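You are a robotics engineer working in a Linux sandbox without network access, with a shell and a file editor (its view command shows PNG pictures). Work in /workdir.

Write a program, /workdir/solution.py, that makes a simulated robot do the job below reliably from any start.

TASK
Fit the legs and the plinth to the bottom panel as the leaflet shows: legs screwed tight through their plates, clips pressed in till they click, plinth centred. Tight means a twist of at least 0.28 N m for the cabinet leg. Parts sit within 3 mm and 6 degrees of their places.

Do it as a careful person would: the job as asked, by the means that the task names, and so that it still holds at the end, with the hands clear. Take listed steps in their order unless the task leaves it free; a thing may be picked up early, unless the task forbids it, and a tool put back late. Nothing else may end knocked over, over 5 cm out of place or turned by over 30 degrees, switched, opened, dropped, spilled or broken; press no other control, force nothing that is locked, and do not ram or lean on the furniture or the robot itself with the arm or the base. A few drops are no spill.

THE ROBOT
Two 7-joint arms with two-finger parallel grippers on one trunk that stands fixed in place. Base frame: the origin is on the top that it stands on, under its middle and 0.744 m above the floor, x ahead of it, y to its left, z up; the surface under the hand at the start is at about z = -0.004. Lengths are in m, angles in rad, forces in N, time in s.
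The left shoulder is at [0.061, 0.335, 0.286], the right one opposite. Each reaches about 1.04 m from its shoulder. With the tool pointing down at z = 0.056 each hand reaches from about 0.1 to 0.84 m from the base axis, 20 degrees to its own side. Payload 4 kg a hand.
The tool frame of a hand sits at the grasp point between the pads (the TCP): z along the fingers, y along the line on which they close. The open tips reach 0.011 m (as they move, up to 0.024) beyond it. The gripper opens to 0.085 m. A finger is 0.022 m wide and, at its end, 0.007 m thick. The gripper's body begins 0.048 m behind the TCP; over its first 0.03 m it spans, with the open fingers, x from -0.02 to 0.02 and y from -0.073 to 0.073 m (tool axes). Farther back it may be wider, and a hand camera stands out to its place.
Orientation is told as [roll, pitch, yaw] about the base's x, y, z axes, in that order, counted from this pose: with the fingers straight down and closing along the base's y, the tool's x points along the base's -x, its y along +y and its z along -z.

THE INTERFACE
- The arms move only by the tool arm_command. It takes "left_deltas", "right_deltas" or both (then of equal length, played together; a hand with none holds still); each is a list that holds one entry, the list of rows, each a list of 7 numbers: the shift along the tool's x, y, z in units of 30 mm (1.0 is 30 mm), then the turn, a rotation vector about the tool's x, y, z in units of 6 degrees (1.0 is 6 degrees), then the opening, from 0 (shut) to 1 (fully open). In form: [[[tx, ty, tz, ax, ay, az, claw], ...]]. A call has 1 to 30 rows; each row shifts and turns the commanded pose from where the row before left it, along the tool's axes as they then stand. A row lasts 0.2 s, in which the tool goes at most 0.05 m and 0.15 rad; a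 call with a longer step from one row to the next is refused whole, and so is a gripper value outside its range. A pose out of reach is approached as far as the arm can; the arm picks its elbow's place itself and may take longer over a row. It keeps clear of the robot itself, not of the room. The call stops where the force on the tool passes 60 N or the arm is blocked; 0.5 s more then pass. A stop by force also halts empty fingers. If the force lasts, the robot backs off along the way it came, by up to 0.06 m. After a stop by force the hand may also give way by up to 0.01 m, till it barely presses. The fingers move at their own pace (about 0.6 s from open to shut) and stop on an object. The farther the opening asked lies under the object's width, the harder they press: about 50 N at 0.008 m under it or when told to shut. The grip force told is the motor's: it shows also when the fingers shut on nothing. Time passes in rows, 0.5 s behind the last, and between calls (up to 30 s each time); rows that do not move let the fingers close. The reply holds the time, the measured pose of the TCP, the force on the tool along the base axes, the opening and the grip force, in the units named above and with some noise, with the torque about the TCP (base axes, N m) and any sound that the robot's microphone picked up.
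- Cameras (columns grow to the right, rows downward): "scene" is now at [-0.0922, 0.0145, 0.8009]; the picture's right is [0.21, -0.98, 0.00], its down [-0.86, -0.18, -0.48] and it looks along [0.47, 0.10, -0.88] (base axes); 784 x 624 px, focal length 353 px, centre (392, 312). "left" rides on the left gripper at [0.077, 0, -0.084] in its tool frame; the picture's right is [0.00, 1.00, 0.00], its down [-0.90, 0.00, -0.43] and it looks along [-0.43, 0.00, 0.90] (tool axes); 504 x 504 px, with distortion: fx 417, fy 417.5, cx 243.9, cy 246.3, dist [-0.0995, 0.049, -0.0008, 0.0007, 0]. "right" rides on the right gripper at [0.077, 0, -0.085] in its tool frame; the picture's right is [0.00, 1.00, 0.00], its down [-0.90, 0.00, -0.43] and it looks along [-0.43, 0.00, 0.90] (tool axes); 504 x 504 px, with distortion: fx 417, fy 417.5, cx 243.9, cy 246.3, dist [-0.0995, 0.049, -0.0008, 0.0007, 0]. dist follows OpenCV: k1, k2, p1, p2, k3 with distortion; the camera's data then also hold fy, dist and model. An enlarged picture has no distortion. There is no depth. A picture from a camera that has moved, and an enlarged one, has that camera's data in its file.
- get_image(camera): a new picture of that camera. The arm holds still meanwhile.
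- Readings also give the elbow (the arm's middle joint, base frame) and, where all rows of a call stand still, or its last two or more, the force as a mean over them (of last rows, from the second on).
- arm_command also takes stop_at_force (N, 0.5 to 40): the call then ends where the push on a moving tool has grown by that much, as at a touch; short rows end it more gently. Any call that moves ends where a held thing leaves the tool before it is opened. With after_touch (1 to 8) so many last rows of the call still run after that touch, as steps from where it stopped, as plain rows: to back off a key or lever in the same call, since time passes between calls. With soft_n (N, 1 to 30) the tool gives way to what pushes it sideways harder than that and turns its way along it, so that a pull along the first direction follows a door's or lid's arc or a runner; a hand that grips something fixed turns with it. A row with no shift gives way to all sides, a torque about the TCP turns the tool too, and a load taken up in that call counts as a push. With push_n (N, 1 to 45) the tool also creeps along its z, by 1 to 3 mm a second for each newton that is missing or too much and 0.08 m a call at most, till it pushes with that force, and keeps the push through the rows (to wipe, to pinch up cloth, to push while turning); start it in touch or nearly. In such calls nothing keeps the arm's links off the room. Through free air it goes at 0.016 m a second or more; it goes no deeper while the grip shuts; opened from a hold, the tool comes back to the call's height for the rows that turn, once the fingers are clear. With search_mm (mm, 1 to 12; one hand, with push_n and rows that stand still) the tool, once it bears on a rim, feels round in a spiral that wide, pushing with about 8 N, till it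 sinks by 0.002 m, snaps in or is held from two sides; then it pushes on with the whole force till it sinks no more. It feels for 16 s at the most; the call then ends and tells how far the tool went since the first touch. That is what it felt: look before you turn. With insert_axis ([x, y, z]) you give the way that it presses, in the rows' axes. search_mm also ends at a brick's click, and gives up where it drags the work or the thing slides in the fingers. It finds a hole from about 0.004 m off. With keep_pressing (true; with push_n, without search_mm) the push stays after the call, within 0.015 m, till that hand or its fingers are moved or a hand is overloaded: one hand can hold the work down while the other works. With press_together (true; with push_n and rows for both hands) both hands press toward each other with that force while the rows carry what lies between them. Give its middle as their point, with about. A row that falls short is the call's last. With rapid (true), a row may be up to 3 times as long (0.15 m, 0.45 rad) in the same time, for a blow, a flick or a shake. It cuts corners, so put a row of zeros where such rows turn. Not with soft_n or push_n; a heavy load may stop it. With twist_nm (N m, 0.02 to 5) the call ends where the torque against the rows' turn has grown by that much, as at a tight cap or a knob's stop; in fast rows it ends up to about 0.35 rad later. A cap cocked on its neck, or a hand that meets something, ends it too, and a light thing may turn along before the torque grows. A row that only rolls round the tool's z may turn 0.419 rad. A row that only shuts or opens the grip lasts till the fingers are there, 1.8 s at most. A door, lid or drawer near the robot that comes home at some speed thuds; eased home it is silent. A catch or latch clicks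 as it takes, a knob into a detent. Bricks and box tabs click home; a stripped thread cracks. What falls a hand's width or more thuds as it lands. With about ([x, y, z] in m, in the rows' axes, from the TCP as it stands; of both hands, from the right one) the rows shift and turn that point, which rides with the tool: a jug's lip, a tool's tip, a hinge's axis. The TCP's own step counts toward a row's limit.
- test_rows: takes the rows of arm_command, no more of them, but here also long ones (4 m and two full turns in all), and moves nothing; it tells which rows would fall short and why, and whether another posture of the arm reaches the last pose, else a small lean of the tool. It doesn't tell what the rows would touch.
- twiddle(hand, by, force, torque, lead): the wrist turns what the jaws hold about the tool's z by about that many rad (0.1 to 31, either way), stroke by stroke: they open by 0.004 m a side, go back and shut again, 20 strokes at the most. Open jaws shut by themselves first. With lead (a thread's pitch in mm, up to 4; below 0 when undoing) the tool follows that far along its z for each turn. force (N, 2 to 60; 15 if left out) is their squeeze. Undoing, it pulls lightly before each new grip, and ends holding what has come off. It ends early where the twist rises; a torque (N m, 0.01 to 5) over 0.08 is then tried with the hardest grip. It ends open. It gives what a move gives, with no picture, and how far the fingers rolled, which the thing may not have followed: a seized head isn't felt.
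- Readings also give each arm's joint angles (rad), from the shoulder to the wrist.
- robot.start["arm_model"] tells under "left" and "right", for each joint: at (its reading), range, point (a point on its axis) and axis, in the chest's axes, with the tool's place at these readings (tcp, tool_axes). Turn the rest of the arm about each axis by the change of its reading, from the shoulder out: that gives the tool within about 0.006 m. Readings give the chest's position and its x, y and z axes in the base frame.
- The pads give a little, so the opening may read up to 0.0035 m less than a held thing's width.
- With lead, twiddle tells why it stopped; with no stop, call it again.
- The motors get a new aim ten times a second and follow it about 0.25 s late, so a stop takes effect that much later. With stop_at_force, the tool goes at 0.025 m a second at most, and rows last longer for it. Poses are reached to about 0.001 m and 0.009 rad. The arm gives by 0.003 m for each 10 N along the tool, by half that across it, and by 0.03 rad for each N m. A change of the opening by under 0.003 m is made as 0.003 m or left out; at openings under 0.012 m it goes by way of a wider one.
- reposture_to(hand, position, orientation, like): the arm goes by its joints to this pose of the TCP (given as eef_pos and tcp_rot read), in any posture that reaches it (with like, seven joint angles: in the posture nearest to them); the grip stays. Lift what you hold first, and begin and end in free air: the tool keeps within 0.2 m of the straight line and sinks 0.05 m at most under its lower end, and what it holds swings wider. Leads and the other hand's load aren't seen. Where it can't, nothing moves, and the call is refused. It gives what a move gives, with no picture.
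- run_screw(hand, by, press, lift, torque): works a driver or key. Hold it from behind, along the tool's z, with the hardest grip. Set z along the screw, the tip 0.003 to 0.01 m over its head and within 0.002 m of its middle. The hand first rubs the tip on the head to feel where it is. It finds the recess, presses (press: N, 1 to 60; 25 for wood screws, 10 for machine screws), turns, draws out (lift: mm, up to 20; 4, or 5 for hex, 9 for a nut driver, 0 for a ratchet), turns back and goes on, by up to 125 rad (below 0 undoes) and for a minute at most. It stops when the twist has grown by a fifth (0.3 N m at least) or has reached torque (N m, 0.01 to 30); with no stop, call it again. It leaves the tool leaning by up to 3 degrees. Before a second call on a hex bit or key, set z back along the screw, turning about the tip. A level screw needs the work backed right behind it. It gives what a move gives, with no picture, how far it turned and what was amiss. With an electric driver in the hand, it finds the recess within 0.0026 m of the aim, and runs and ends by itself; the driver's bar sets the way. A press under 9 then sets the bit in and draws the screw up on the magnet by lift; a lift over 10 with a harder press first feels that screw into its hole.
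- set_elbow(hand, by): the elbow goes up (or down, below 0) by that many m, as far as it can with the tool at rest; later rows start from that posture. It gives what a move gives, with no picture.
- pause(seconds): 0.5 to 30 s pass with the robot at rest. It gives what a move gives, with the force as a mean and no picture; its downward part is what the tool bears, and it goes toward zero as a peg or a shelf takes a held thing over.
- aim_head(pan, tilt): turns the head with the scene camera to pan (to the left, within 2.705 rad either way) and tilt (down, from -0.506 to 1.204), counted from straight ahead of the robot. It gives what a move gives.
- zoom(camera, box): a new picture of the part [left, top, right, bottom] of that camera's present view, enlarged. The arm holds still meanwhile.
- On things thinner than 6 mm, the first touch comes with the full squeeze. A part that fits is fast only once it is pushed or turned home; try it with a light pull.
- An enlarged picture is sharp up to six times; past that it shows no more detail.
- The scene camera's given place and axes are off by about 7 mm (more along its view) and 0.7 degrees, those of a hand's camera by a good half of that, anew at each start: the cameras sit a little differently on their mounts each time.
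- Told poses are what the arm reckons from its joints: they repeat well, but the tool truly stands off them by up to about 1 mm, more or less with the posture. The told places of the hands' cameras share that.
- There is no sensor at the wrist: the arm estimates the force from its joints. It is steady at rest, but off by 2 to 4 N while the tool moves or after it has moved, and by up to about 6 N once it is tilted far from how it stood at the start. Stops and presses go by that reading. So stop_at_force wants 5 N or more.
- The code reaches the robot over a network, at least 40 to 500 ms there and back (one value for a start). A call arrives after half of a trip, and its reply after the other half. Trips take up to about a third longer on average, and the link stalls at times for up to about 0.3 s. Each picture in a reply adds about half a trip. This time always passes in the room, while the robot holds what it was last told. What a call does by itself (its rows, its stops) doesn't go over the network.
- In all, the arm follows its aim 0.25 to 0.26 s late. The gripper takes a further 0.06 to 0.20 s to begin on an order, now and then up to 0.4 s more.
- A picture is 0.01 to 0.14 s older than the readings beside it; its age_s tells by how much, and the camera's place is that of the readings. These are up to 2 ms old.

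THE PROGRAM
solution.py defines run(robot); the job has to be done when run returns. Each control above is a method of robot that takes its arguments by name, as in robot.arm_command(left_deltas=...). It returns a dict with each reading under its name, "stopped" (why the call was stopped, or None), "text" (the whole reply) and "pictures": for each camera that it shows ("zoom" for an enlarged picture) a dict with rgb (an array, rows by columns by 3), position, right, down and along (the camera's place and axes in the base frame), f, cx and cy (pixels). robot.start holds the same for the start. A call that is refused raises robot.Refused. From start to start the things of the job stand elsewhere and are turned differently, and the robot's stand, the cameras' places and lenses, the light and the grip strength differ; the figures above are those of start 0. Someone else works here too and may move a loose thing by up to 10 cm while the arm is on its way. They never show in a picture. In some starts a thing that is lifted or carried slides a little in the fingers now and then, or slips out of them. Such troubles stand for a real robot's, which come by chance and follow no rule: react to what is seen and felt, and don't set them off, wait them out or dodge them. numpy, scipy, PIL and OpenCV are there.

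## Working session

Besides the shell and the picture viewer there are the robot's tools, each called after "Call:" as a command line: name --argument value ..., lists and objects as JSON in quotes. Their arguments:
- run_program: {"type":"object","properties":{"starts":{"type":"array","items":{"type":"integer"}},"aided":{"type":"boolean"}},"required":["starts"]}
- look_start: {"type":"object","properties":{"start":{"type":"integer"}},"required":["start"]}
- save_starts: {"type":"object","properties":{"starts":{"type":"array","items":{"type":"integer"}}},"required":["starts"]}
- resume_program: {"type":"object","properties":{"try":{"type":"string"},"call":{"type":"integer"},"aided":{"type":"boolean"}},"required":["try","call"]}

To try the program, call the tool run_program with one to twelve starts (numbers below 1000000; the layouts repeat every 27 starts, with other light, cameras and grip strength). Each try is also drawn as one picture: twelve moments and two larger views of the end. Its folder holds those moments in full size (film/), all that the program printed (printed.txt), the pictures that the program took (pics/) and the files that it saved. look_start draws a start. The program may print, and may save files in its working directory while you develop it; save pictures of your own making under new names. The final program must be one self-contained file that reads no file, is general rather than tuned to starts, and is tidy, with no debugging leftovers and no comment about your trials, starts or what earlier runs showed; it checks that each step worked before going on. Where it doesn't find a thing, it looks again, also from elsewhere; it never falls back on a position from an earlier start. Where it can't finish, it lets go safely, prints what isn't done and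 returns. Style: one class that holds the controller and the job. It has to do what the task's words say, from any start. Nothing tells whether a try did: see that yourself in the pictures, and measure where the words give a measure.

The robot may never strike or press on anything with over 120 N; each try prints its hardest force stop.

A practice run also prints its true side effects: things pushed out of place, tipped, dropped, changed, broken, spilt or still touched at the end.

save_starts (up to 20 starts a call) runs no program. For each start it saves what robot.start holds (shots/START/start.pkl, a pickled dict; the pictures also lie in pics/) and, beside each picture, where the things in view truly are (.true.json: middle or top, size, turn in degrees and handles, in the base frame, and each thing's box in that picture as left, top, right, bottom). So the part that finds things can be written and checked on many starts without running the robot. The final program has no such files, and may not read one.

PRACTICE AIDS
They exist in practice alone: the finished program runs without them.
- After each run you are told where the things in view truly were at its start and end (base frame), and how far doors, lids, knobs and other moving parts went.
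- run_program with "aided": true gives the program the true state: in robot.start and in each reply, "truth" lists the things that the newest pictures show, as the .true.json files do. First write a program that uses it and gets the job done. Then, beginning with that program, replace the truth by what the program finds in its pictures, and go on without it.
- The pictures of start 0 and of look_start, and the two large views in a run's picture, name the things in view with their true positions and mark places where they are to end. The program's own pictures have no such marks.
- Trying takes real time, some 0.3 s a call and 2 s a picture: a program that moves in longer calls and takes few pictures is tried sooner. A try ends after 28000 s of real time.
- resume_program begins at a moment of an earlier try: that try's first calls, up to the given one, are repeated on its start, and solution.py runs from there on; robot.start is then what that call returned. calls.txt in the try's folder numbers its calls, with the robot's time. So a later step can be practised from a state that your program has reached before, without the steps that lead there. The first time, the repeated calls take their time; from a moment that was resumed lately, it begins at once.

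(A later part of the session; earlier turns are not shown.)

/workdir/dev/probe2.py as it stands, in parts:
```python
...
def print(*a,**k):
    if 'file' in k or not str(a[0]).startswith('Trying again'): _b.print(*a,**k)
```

```bash
cd /workdir && sed -n 451,630p src/n_job.py
```

```text
            gaps = self.hand_gap(balls, paths.reshape(-1, 4, 4)).reshape(len(paths), -1).min(1)
            costs += (np.where(gaps > 0.008, 0, np.inf) + np.tile(TWISTS.cost, len(ways)) + 1.5 / arc
                      + self.effort(hand, over))
            for k in np.argsort(costs)[:min(np.isfinite(costs).sum(), 40)]:
                if options and costs[k] + helping.min() > min(option[0] for option in options):
                    break
                postures = solve_posture(self.arm[hand], np.repeat(paths[k], 3, 0),
                                         np.tile([-0.3, 0, 0.3], len(paths[k])))[0]
                swept = np.vstack([*link_balls(forward(self.arm[hand], np.vstack([postures, over[k]]))[0]),
                                   *carried_balls(balls[balls[:, 3] > 0.01], paths[k])])
                total = helping + crowding(ball_gap(helper, swept))
                i, g = divmod(k, len(TWISTS.cost))
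                stroke = SimpleNamespace(hand=hand, part=leg, grasp=TWISTS.pose[g], width=TWISTS.width[g], same=ways[i],
                                         play=0.007, over=over[k], arc=arc)
                options.append((costs[k] + total.min(), stroke, helps[total.argmin()]))
        self.map_obstacles()
        cost, stroke, hold = min(options, key=lambda option: option[0], default=(np.inf, None, None))
        if cost == np.inf:
            raise RuntimeError("no way to hold the panel and turn the leg")
        log('twist %.1f' % cost, stroke.hand, stroke.arc, show(stroke.grasp @ FINGERS_DOWN), 'hold', show(hold.grasp @ FINGERS_DOWN), length(middle(hold.part) - middle(leg)))
        return stroke, hold

    # ------------------------------------------------------------ picking and placing

    def look_at(self, hand, kind, pose):
        """A close view of a part from a hand's camera."""
        corners = apply(pose, SHAPES[kind].corners)
        return self.look(hand, np.vstack(corners + 0.006 * np.vstack([np.eye(3), -np.eye(3)])[:, None]))

    def hover(self, plan, alone=True):
        """Open the fingers as far as the plan says and bring them over their goal."""
        self.grip(plan.hand, plan.width + 2 * plan.play)
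        self.go(plan.hand, plan.over, alone)

    def reach_for(self, part, plan):
        """From the hover, see that the part is still there and lower the open fingers round it."""
        hand, seen, views = plan.hand, make_thing(part.kind, part.pose @ plan.same, share=0), []
        for height in (0.035, 0):
            least = max(0.3 - 0.03 * min(self.mishaps, 4), 0.62 * seen.share)
            views += self.without_others([self.look_at(hand, part.kind, seen.pose)], part)
            seen = refit(part.kind, seen.pose, SHOVES, views, SLIDING)
            log('before grasp', show(inverse(part.pose @ plan.same) @ seen.pose), '%.2f' % seen.share)
            if seen.share < least:
                self.panel.share *= part.seat is None
                self.reviewed.discard(part.kind)
                raise RuntimeError(f"the {part.kind} has been moved")
            if height:
                self.glide(hand, lifted(seen.pose @ plan.grasp, height))
        goal = seen.pose @ plan.grasp
        if self.line(hand, goal, 0.004, stop_at_force=9) and length(place_of(goal) - place_of(self.tool(hand))) > 0.004:
            raise RuntimeError(f"the fingers met something beside the {part.kind}")

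    def take_hold(self, plan):
        self.grip(plan.hand, 0)
        if abs(self.gap(plan.hand) - plan.width) > 0.005:
            raise RuntimeError("the fingers did not close on the part")

    def note_held(self, part, plan):
        part.pose, part.grasp, part.final = inverse(plan.settled), plan.settled, plan.final
        part.share, part.waited = 1.0, False
        self.held = {plan.hand: part, other_hand(plan.hand): None}

    def pick(self, kind):
        """Pick up a loose part of the kind, or one that is in the way, by a grasp from which it can reach a seat."""
        if not self.loose(kind):
            self.search(kind)
        part = max(self.in_the_way() or self.loose(kind), key=lambda part: min(part.merit, 0.8) - 0.1 * part.tries
                   - 0.05 * length(middle(part) - middle(self.panel)))
        part.tries, part.moves = max(part.tries, 0) + 1, 0
        self.inspect(part)
        if part.seat is not None:
            return
        plan = self.plan_pick(part)
        self.map_obstacles()
        self.hover(plan)
        self.reach_for(part, plan)
        self.take_hold(plan)
        self.forget(part)
        skin = apply(part.pose, SHAPES[part.kind].skin)
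        self.note_held(part, plan)
        for leg in self.seated("leg"):
            away = min((skin - middle(leg)) * [1, 1, 0], key=length)
            if length(away) < 0.024:
                self.glide(plan.hand, shift(0.01 * unit(away) + 0.012 * Z) @ self.tool(plan.hand), 0.005)
        self.glide(plan.hand, shift(0.08 * Z) @ self.tool(plan.hand), 0.02)

    def see_held(self, hand, in_doubt=False):
        """Measure how the part lies in the fingers. Any may have slid; a round one may also have turned."""
        held, tool = self.held[hand], self.tool(hand)
        if self.gap(hand) < 0.004:
            raise RuntimeError(f"the {held.kind} has slipped out")
        part = make_thing(held.kind, tool @ shift(-place_of(held.pose @ held.grasp) * Y) @ held.pose)
        near, far = tool @ SLIPS @ inverse(tool), tool @ SLIDES @ inverse(tool)
        if held.kind == "plate":
            near = np.vstack([near, part.pose @ SPINS @ inverse(part.pose)])
        elif held.kind == "clip":
            square = make_thing("clip", tool @ inverse(held.grasp))
            part.pose = shift(middle(part) - middle(square)) @ square.pose
            near, far = near[SLIPS[:, 0, 0] == 1], tool @ CLIP_SLIDES @ inverse(tool)
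        views = self.without_others([self.look_at(hand, held.kind, part.pose)], part)
        maps = [prepared(view, self.bench, [*self.things, part]) for view in views if held.kind != "plinth"]
        seen = refit(held.kind, part.pose, near, views, NEARLY, maps)
        if in_doubt or seen.share < min(0.7, held.share - 0.04):
            wide = refit(held.kind, part.pose, far, views, NEARLY, maps)
            seen = wide if wide.merit > seen.merit + 0.03 and wide.share > 0.45 else seen
        log('in hand', show(inverse(part.pose) @ seen.pose), '%.2f' % seen.share)
        held.pose, held.share = inverse(tool) @ seen.pose if seen.share > HELD_SHARE else held.pose, seen.share

    def arrive(self, hand, posture):
        """Carry the held part to a posture; returns whether it still lies in the fingers as it did."""
        before = self.held[hand].pose
        self.go(hand, posture)
        self.see_held(hand)
        slide = self.held[hand].pose @ inverse(before)
        return length(place_of(slide)) < 0.003 and length(turn_of(slide)) < 0.07

    def insert(self, plan):
        """Lower the held part into its seat. Where it meets the rim, lift it and try a little aside."""
        hand, held, seat = plan.hand, self.held[plan.hand], inverse(self.panel.pose) @ plan.goal
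        if not self.arrive(hand, plan.over):
            return
        views = [self.look(hand)]
        if held.kind == "plinth":
            self.glide(hand, shift(0.03 * self.panel.pose[:3, 1] + 0.03 * Z) @ self.tool(hand))
        else:
            self.line(hand, shift((DEPTH[held.kind] + 0.022) * Z) @ plan.goal @ plan.grasp, 0.005, stop_at_force=8)
        if not self.locate_panel([*views, self.look(hand)], FLOATING) and not held.waited:
            held.waited = True
            raise RuntimeError("the panel is not where it was")
        clicks, over = self.clicks, shift((DEPTH[held.kind] + 0.005) * Z)
        for miss in MISSES[held.kind]:
            goal = self.panel.pose @ seat @ miss @ inverse(held.pose)
            if held.kind == "plinth":
                self.glide(hand, shift((self.tool(hand) - goal)[2, 3] * Z) @ goal)
            self.glide(hand, over @ goal, 0.015)
            self.glide(hand, over @ goal)
            bias = self.force(hand)
            self.line(hand, shift((PROUD[held.kind] - 0.006) * Z) @ goal, 0.0015, stop_at_force=7)
            if held.kind == "plinth":
                self.bed_down(hand, bias, goal)
            log('SHORT', (place_of(self.tool(hand)) - place_of(goal)) * 1e3)
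            self.see_held(hand)
            off = inverse(self.panel.pose @ seat) @ self.tool(hand) @ held.pose
            log('off', show(off))
            if -0.007 < off[2, 3] < PROUDEST[held.kind] and off[2, 2] > np.cos(0.08):
                if held.kind == "clip":
                    self.push_home(hand, bias, clicks)
                self.release(hand)
                held.seat, held.tries = self.nearest_seat(held.kind, self.panel.pose @ seat), 0
                held.fast = held.kind == "clip" and self.clicks > clicks
                self.move_panel(self.panel.pose)
                return
            self.glide(hand, shift((over[2, 3] - off[2, 3]) * Z) @ self.tool(hand), 0.01)
            self.see_held(hand, in_doubt=True)
        held.final, self.panel.share = held.kind == "plinth", 0
        raise RuntimeError(f"the {held.kind} does not go in")

    def set_down(self, plan):
        if not self.arrive(plan.hand, plan.over):
            return
        goal = plan.goal @ inverse(self.held[plan.hand].pose)
        if not self.line(plan.hand, shift(0.03 * Z) @ goal, 0.005, stop_at_force=8):
            self.line(plan.hand, shift(-0.002 * Z) @ goal, 0.003, stop_at_force=6)
        self.release(plan.hand)

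    def hand_over(self, plan):
        """Pass the held part, in the air, to the other hand."""
        taker, giver = plan.hand, other_hand(plan.hand)
        if not self.arrive(giver, plan.offer):
            return
        self.hover(plan, alone=False)
        self.see_held(giver)
        held, back = self.held[giver], shift(-HOVER * Z)
        goal = self.tool(giver) @ held.pose @ plan.settled
        self.glide(taker, goal @ shift(-0.035 * Z))
        try:
            self.line(taker, goal, 0.004, stop_at_force=7)
            log('short of the part', show(inverse(goal) @ self.tool(taker)))
            if length(place_of(goal) - place_of(self.tool(taker))) > 0.004:
                raise RuntimeError("the hands did not meet")
```

```bash
cd /workdir && ls runs/054_start161/pics | grep png | wc -l; ls runs/054_start161/pics | sed -n '1,6p'; grep -c zoom runs/054_start161/calls.txt; grep zoom runs/054_start161/calls.txt | awk '{printf "%d:%s@%d ", NR, $1, $2}' | cut -c1-3000; cat dev/mont.py
```

```text
383
000_left.json
000_left.png
000_right.json
000_right.png
000_scene.json
000_scene.png
380
1:2@1 2:3@2 3:4@2 4:7@6 5:8@7 6:9@7 7:12@11 8:14@14 9:16@16 10:20@25 11:22@27 12:24@30 13:26@34 14:28@36 15:30@38 16:32@43 17:34@45 18:36@48 19:38@50 20:40@53 21:42@56 22:44@59 23:46@61 24:48@63 25:51@71 26:53@73 27:55@76 28:57@79 29:59@82 30:61@84 31:63@118 32:65@121 33:67@123 34:69@128 35:71@129 36:73@131 37:76@140 38:78@142 39:82@149 40:86@166 41:87@167 42:89@171 43:93@177 44:98@187 45:100@189 46:102@191 47:105@196 48:107@197 49:111@205 50:114@211 51:115@212 52:117@216 53:121@222 54:127@233 55:129@235 56:131@237 57:134@249 58:136@250 59:140@258 60:143@264 61:144@265 62:146@268 63:150@274 64:155@286 65:157@287 66:159@289 67:162@308 68:164@310 69:168@317 70:172@336 71:173@337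 72:175@340 73:179@346 74:184@355 75:186@357 76:188@359 77:190@365 78:192@366 79:194@368 80:198@384 81:200@386 82:204@393 83:208@403 84:209@404 85:211@406 86:215@412 87:217@414 88:221@424 89:225@433 90:227@435 91:229@437 92:233@458 93:235@460 94:239@467 95:242@476 96:243@477 97:245@479 98:249@488 99:255@501 100:257@503 101:259@505 102:263@518 103:265@520 104:269@527 105:272@537 106:273@537 107:275@540 108:279@549 109:284@560 110:286@561 111:288@563 112:291@585 113:293@587 114:297@594 115:301@605 116:302@606 117:304@608 118:308@617 119:314@635 120:316@636 121:318@638 122:324@669 123:326@671 124:328@675 125:330@677 126:394@833 127:396@834 128:398@836 129:400@841 130:402@844 131:404@846 132:406@849 133:408@851 134:410@854 135:416@876 136:420@885 137:422@887 138:424@889 139:428@898 140:430@901 141:432@903 142:434@907 143:436@908 144:438@911 145:442@927 146:444@930 147:448@937 148:451@947 149:452@949 150:454@951 151:458@960 152:463@971 153:465@973 154:467@975 155:472@997 156:474@999 157:476@1003 158:478@1004 159:563@1183 160:565@1185 161:567@1187 162:574@1206 163:576@1208 164:578@1212 165:580@1213 166:690@1419 167:692@1421 168:694@1423 169:700@1445 170:702@1446 171:704@1450 172:706@1452 173:775@1607 174:777@1609 175:779@1611 176:781@1619 177:783@1620 178:785@1622 179:789@1647 180:791@1649 181:795@1655 182:804@1685 183:806@1687 184:808@1688 185:810@1693 186:812@1695 187:814@1698 188:816@1703 189:818@1704 190:820@1706 191:823@1712 192:825@1714 193:829@1722 194:831@1729 195:837@1744 196:843@1753 197:846@1761 198:847@1762 199:849@1765 200:853@1771 201:861@1786 202:863@1787 203:865@1789 204:867@1793 205:869@1794 206:871@1796 207:873@1801 208:875@1803 209:877@1804 210:879@1810 211:881@1811 212:883@1813 213:885@1818 214:887@1820 215:889@1822 216:891@1828 217:893@1830 218:895@1831 219:897@1840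 220:899@1841 221:901@1843 222:905@1851 223:907@1852 224:909@1854 225:911@1860 226:913@1861 227:915@1863 228:917@1868 229:919@1870 230:921@1871 231:926@1886 232:928@1889 233:930@1890 234:932@1895 235:934@1897 236:936@1899 237:939@1907 238:941@1909 239:943@1910 240:947@1920 241:949@1921 242:951@1923 243:953@1941 244:955@1943 245:957@1944 246:960@1953 247:962@1954 248:964@1956 249:966@1960 250:968@1961 251:970@1963 252:972@1968 253:974@1969 254:976@1971 255:978@1977 256:980@1978 257:982@1980 258:984@1
import cv2,sys,numpy as np
out,cols,size=sys.argv[1],int(sys.argv[2]),int(sys.argv[3])
ims=[]
for f in sys.argv[4:]:
    im=cv2.imread(f); s=size/max(im.shape[:2]); im=cv2.resize(im,None,fx=s,fy=s,interpolation=cv2.INTER_AREA if s<1 else cv2.INTER_CUBIC)
    cv2.putText(im,f.split('/')[-1][:-4],(4,14),0,0.45,(0,255,255),1); ims.append(im)
H=max(i.shape[0] for i in ims); W=max(i.shape[1] for i in ims)
ims=[cv2.copyMakeBorder(i,0,H-i.shape[0],0,W-i.shape[1],0) for i in ims]
while len(ims)%cols: ims.append(np.zeros_like(ims[0]))
cv2.imwrite(out,np.vstack([np.hstack(ims[k:k+cols]) for k in range(0,len(ims),cols)]))
```

```bash
cd /workdir && ls runs/054_start161/pics | grep png | sed -n '76,82p'; P=runs/054_start161/pics; python3 dev/mont.py tmp/a.png 6 300 $(ls $P/*_zoom.png | sort -V | sed -n '77p;79p;84p;85p;86p;87p;88p;96p;97p;98p;106p;107p;108p;116p;117p;118p;119p;121p')
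```

```text
1070_zoom.png
1072_zoom.png
1074_zoom.png
1076_zoom.png
1078_zoom.png
107_zoom.png
1081_zoom.png
```

View /workdir/tmp/a.png

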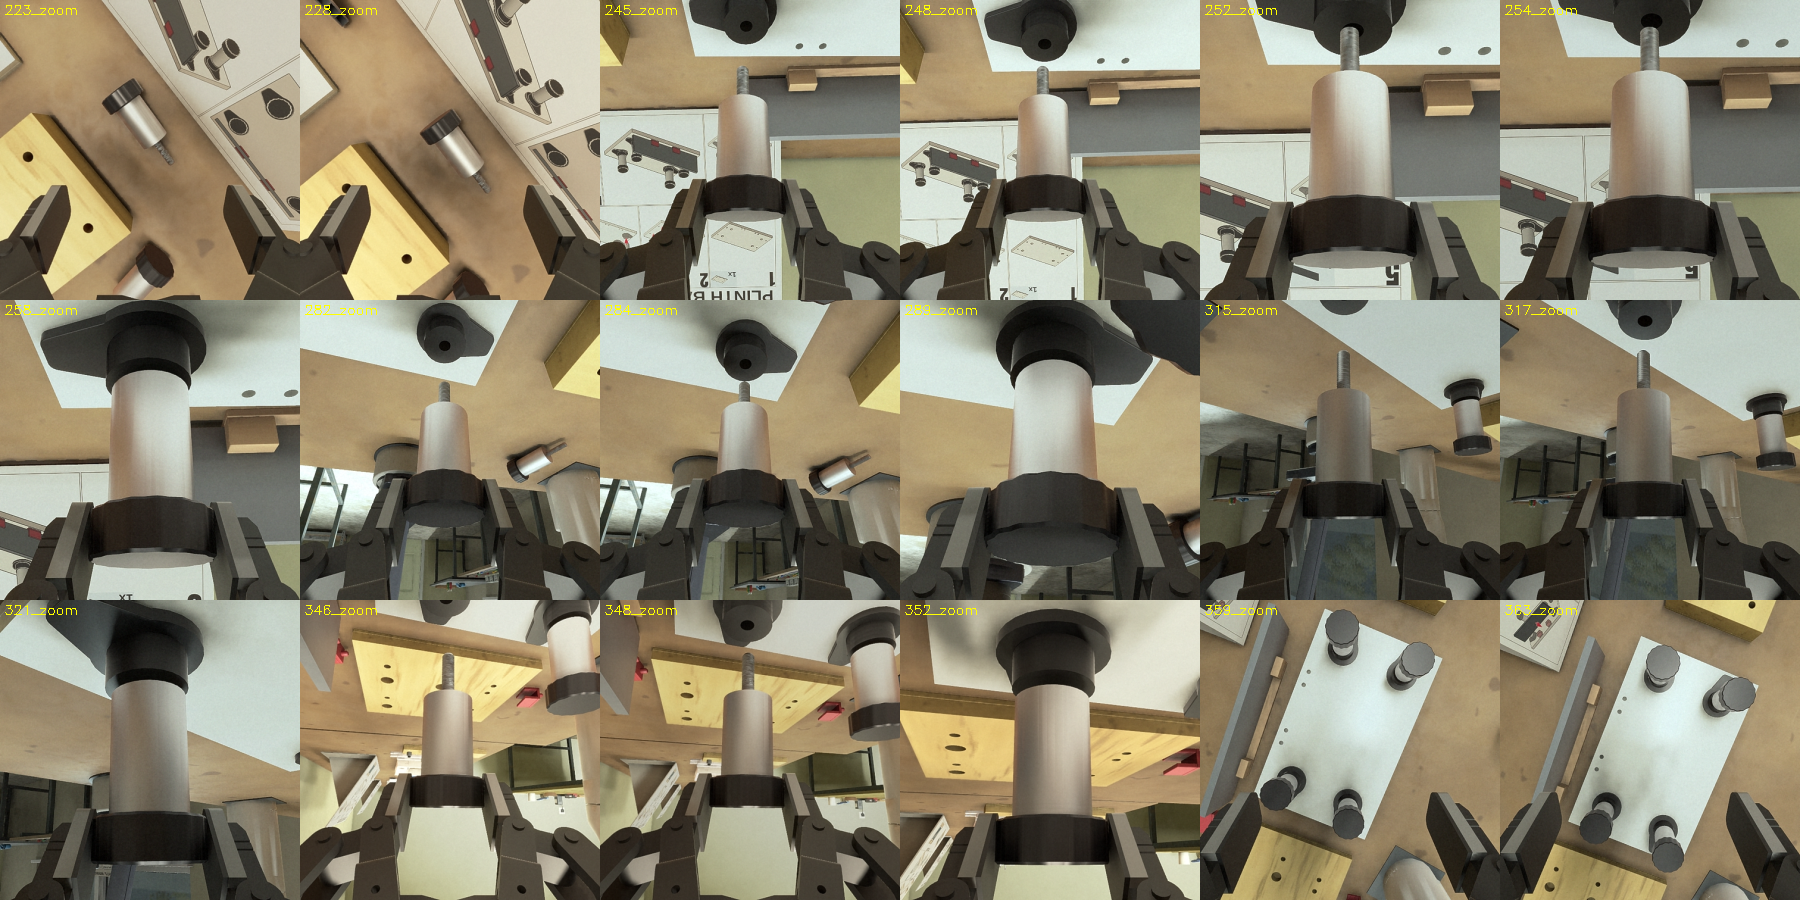

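```bash
cd /workdir && P=runs/054_start161/pics; python3 dev/mont.py tmp/a.png 6 300 $(ls $P/*_zoom.png | sort -V | sed -n '122,139p'); sed -n '319,335p;385,432p' runs/054_start161/calls.txt | tr '\n' ';'
```

```text
319 654.3 s reposture_to;320 655.5 s arm_command;321 658.9 s reposture_to;322 660.3 s arm_command;323 669.5 s reposture_to;324 669.8 s zoom;325 671.5 s arm_command;326 671.8 s zoom;327 675.0 s arm_command;328 675.3 s zoom;329 676.8 s arm_command;330 677.1 s zoom;331 680.3 s arm_command;332 681.6 s arm_command;333 684.2 s arm_command;334 686.1 s arm_command;335 690.6 s arm_command;385 817.2 s arm_command;386 818.9 s arm_command;387 820.5 s arm_command;388 821.7 s arm_command;389 823.0 s arm_command;390 824.6 s arm_command;391 828.3 s reposture_to;392 831.4 s reposture_to;393 832.8 s arm_command;394 833.2 s zoom;395 834.6 s arm_command;396 834.9 s zoom;397 836.4 s arm_command;398 836.8 s zoom;399 841.2 s reposture_to;400 841.5 s zoom;401 843.7 s arm_command;402 844.0 s zoom;403 845.8 s arm_command;404 846.1 s zoom;405 849.4 s reposture_to;406 849.8 s zoom;407 851.2 s arm_command;408 851.5 s zoom;409 853.6 s arm_command;410 854.0 s zoom;411 866.6 s reposture_to;412 867.6 s arm_command;413 871.5 s reposture_to;414 873.0 s arm_command;415 876.5 s reposture_to;416 876.8 s zoom;417 879.9 s reposture_to;418 883.9 s reposture_to;419 885.3 s arm_command;420 885.6 s zoom;421 887.0 s arm_command;422 887.4 s zoom;423 888.8 s arm_command;424 889.2 s zoom;425 892.8 s reposture_to;426 896.8 s reposture_to;427 898.4 s arm_command;428 898.7 s zoom;429 900.9 s arm_command;430 901.2 s zoom;431 902.7 s arm_command;432 903.0 s zoom;
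```

View /workdir/tmp/a.png

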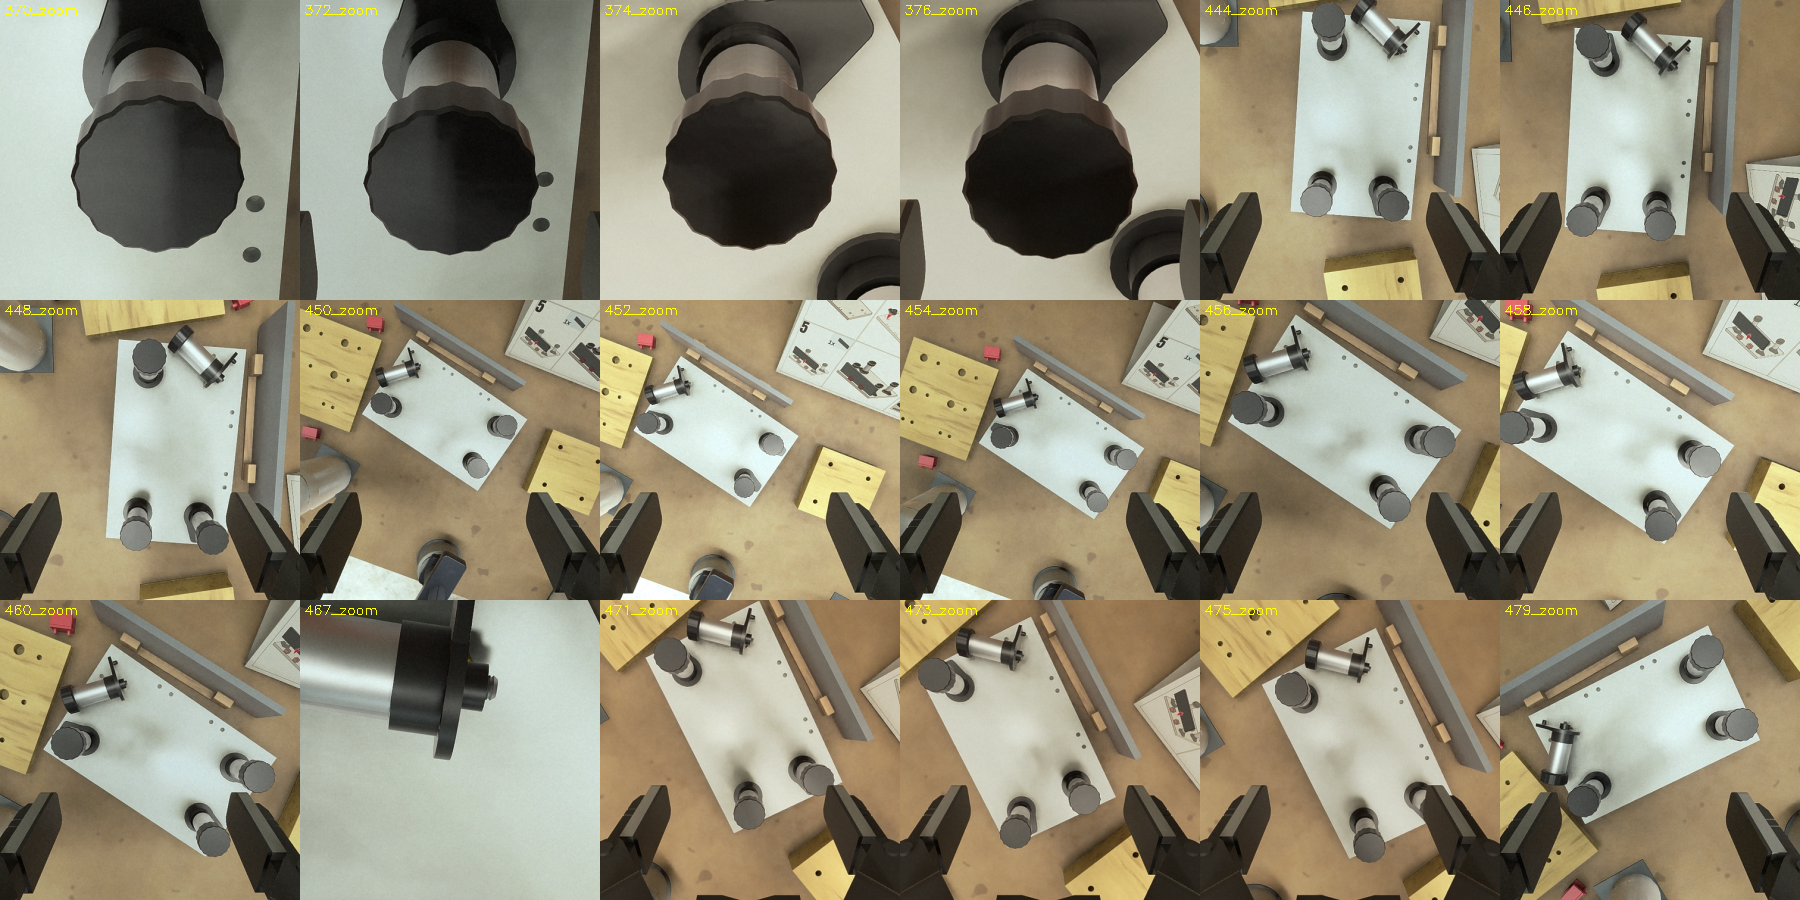

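```bash
cd /workdir && cat > solution.py <<'EOF'
import numpy as np
def run(robot):
    s=robot.start
    for k in s:
        if k.startswith(('left_','right_')) and 'joint' not in k and 'elbow' not in k: print(k,s[k])
    r=robot.get_image(camera='left'); robot.get_image(camera='right')
    r=robot.zoom(camera='scene',box=[380,200,680,440])
    for t in r.get('truth',[]):
        if t['name'] in('bottom panel','cabinet leg','leg plate'): print(t['name'],t['centre'],t['yaw'])
EOF
sed -n '335,392p' runs/054_start161/calls.txt | awk '{printf "%s@%s ",$1,$2}'; grep -n "LEG_HOLDS\|^SLACK\|^TWISTS\|_TWIST\|THREAD_TURN\|^PROUD\|^DEPTH" src/*.py | grep -v n_job
```

```text
335@690.6 336@692.2 337@696.7 338@698.1 339@703.8 340@705.5 341@709.9 342@711.0 343@713.0 344@717.4 345@719.3 346@723.7 347@724.7 348@726.2 349@730.7 350@732.5 351@737.0 352@738.9 353@743.4 354@745.1 355@749.5 356@750.6 357@752.3 358@756.7 359@758.6 360@763.0 361@764.0 362@765.5 363@770.0 364@772.1 365@776.5 366@777.6 367@779.0 368@786.3 369@791.5 370@793.5 371@798.0 372@799.7 373@804.1 374@805.1 375@806.3 376@807.4 377@808.4 378@809.4 379@810.5 380@811.5 381@812.5 382@813.6 383@814.8 384@815.9 385@817.2 386@818.9 387@820.5 388@821.7 389@823.0 390@824.6 391@828.3 392@831.4 src/g_grasps.py:39:LEG_HOLDS = make_grasps([((0, 0, 57), 0 * Z, tilt, 41.4, abs(tilt) / 100, True) for tilt in range(-70, 71, 10)])
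src/g_grasps.py:40:TWISTS = make_grasps([((0, 0, 52), 0 * Z, tilt, 41.4, abs(tilt) / 12, True) for tilt in (0, -10, 10, -20, 20, 30)])
src/g_grasps.py:54:DEPTH = {"plate": 0.008, "leg": 0.032, "clip": 0.007, "plinth": 0.02}
src/g_grasps.py:55:PROUD = {"plate": 0.0, "leg": 0.004, "clip": 0.001, "plinth": 0.0}
src/g_grasps.py:56:PROUDEST = {"plate": 0.0032, "leg": 0.007, "clip": 0.0038, "plinth": 0.008}
src/m_robot.py:9:THREAD_TURN = 19.0
src/m_robot.py:10:SLACK = 0.003
src/m_robot.py:11:LEAST_TWIST = 0.42
src/m_robot.py:12:SNUG_TWIST = 0.48
src/m_robot.py:13:FULL_TWIST = 0.88
```

Call:
resume_program --try "054_start161" --call 385 --aided true

```text
start 161: the program ran to its end; ended at 815 s after 3 calls; force stops 0; side effects: pl leg1 is still touched; pl leg2 is still touched; picture: runs/055_start161/film.png
truly, at the start (base frame, m): bottom panel middle [0.29, 0.15, 0.006], turned 97.0 degrees; leg plate middle [0.547, 0.282, 0.012], turned -142.0 degrees; leg plate middle [0.038, 0.557, 0.012], turned -19.0 degrees; leg plate middle [0.479, 0.494, 0.012], turned 75.0 degrees; leg plate middle [0.507, 0.374, 0.012], turned -14.0 degrees; plinth board middle [0.429, 0.205, 0.042], turned -81.0 degrees; cabinet leg middle [0.116, -0.191, 0.015], turned -87.0 degrees; cabinet leg middle [0.39, -0.27, 0.015], turned 116.0 degrees; cabinet leg middle [0.491, -0.124, 0.015], turned -3.0 degrees; cabinet leg middle [0.29, -0.291, 0.015], turned 30.0 degrees; plinth clip middle [0.411, 0.399, 0.008], turned -67.0 degrees; leaflet middle [0.629, -0.077, 0.131], turned -81.0 degrees; leg holder middle [0.342, -0.143, 0.018], turned -81.0 degrees; plinth rest middle [0.429, 0.205, 0.011], turned -81.0 degrees; plate holder middle [0.265, 0.452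, 0.005], turned -81.0 degrees; bush plate middle [0.392, -0.464, 0.004], turned -81.0 degrees
truly, at the end (base frame, m): bottom panel middle [0.294, 0.151, 0.006], turned 96.0 degrees; leg plate middle [0.256, 0.024, 0.02], turned -84.0 degrees; leg plate middle [0.231, 0.267, 0.02], turned 96.0 degrees; leg plate middle [0.33, 0.278, 0.02], turned 96.0 degrees; leg plate middle [0.356, 0.035, 0.02], turned -84.0 degrees; plinth board middle [0.429, 0.205, 0.042], turned -81.0 degrees; cabinet leg middle [0.232, 0.257, 0.054], turned 50.0 degrees; cabinet leg middle [0.332, 0.268, 0.054], turned -138.0 degrees; cabinet leg middle [0.355, 0.045, 0.05], turned -147.0 degrees; cabinet leg middle [0.256, 0.034, 0.054], turned 11.0 degrees; plinth clip middle [0.411, 0.399, 0.008], turned -67.0 degrees; plinth rest middle [0.429, 0.205, 0.011], turned -81.0 degrees; leg holder middle [0.342, -0.143, 0.018], turned -81.0 degrees; plate holder middle [0.265, 0.452, 0.005], turned -81.0 degrees; leaflet middle [0.629, -0.077, 0.131], turned -81.0 degrees
left_eef_pos [0.3309, 0.2664, 0.1102]
left_tcp_rot [0.005, -0.003, -1.436]
left_force [6.7, -2.1, -2.2]
left_wrist_torque [0.41, 0.1, -0.02]
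left_opening 0.0449
left_grasp_force 1.9
right_eef_pos [0.3545, 0.0448, 0.102]
right_tcp_rot [0.009, -0.012, -2.414]
right_force [-6.2, -0.7, -1.7]
right_wrist_torque [-0.24, -0.45, 1.5]
right_opening 0.0417
right_grasp_force 47.2
bottom panel [0.294, 0.151, 0.006] 96.0
leg plate [0.256, 0.024, 0.02] -84.0
leg plate [0.231, 0.267, 0.02] 96.0
leg plate [0.33, 0.278, 0.02] 96.0
leg plate [0.356, 0.035, 0.02] -84.0
cabinet leg [0.233, 0.257, 0.054] 50.0
cabinet leg [0.332, 0.268, 0.054] -138.0
cabinet leg [0.355, 0.045, 0.05] -147.0
cabinet leg [0.256, 0.034, 0.054] 10.0
```

Call:
resume_program --try "054_start161" --call 390 --aided true

```text
start 161: the program ran to its end; ended at 824 s after 3 calls; force stops 0; side effects: none; picture: runs/056_start161/film.png
truly, at the start (base frame, m): bottom panel middle [0.29, 0.15, 0.006], turned 97.0 degrees; leg plate middle [0.547, 0.282, 0.012], turned -142.0 degrees; leg plate middle [0.038, 0.557, 0.012], turned -19.0 degrees; leg plate middle [0.479, 0.494, 0.012], turned 75.0 degrees; leg plate middle [0.507, 0.374, 0.012], turned -14.0 degrees; plinth board middle [0.429, 0.205, 0.042], turned -81.0 degrees; cabinet leg middle [0.116, -0.191, 0.015], turned -87.0 degrees; cabinet leg middle [0.39, -0.27, 0.015], turned 116.0 degrees; cabinet leg middle [0.491, -0.124, 0.015], turned -3.0 degrees; cabinet leg middle [0.29, -0.291, 0.015], turned 30.0 degrees; plinth clip middle [0.411, 0.399, 0.008], turned -67.0 degrees; leaflet middle [0.629, -0.077, 0.131], turned -81.0 degrees; leg holder middle [0.342, -0.143, 0.018], turned -81.0 degrees; plinth rest middle [0.429, 0.205, 0.011], turned -81.0 degrees; plate holder middle [0.265, 0.452, 0.005], turned -81.0 degrees; bush plate middle [0.392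, -0.464, 0.004], turned -81.0 degrees
truly, at the end (base frame, m): bottom panel middle [0.289, 0.155, 0.006], turned 96.0 degrees; leg plate middle [0.252, 0.029, 0.02], turned -84.0 degrees; leg plate middle [0.226, 0.271, 0.02], turned 96.0 degrees; leg plate middle [0.325, 0.282, 0.02], turned 96.0 degrees; leg plate middle [0.352, 0.04, 0.02], turned -84.0 degrees; plinth board middle [0.429, 0.205, 0.042], turned -81.0 degrees; cabinet leg middle [0.227, 0.261, 0.054], turned 50.0 degrees; cabinet leg middle [0.327, 0.272, 0.054], turned -138.0 degrees; cabinet leg middle [0.351, 0.049, 0.05], turned -146.0 degrees; cabinet leg middle [0.251, 0.039, 0.054], turned 11.0 degrees; plinth clip middle [0.411, 0.399, 0.008], turned -67.0 degrees; plinth rest middle [0.429, 0.205, 0.011], turned -81.0 degrees; leg holder middle [0.342, -0.143, 0.018], turned -81.0 degrees; plate holder middle [0.265, 0.452, 0.005], turned -81.0 degrees; leaflet middle [0.629, -0.077, 0.131], turned -81.0 degrees
left_eef_pos [0.3285, 0.2661, 0.1861]
left_tcp_rot [0.002, -0.003, -1.436]
left_force [1.6, -2.8, -0.6]
left_wrist_torque [0.49, 0.27, -0.11]
left_opening 0.0511
left_grasp_force 0.1
right_eef_pos [0.3561, 0.0446, 0.1776]
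right_tcp_rot [0.004, -0.005, -2.885]
right_force [0.2, -0.3, -2.3]
right_wrist_torque [0.05, 0.01, 0.12]
right_opening 0.0558
right_grasp_force 0.1
bottom panel [0.289, 0.155, 0.006] 96.0
leg plate [0.252, 0.029, 0.02] -84.0
leg plate [0.226, 0.271, 0.02] 96.0
leg plate [0.325, 0.282, 0.02] 96.0
leg plate [0.352, 0.04, 0.02] -84.0
cabinet leg [0.227, 0.261, 0.054] 50.0
cabinet leg [0.327, 0.272, 0.054] -138.0
cabinet leg [0.351, 0.049, 0.05] -146.0
cabinet leg [0.251, 0.039, 0.054] 11.0
```

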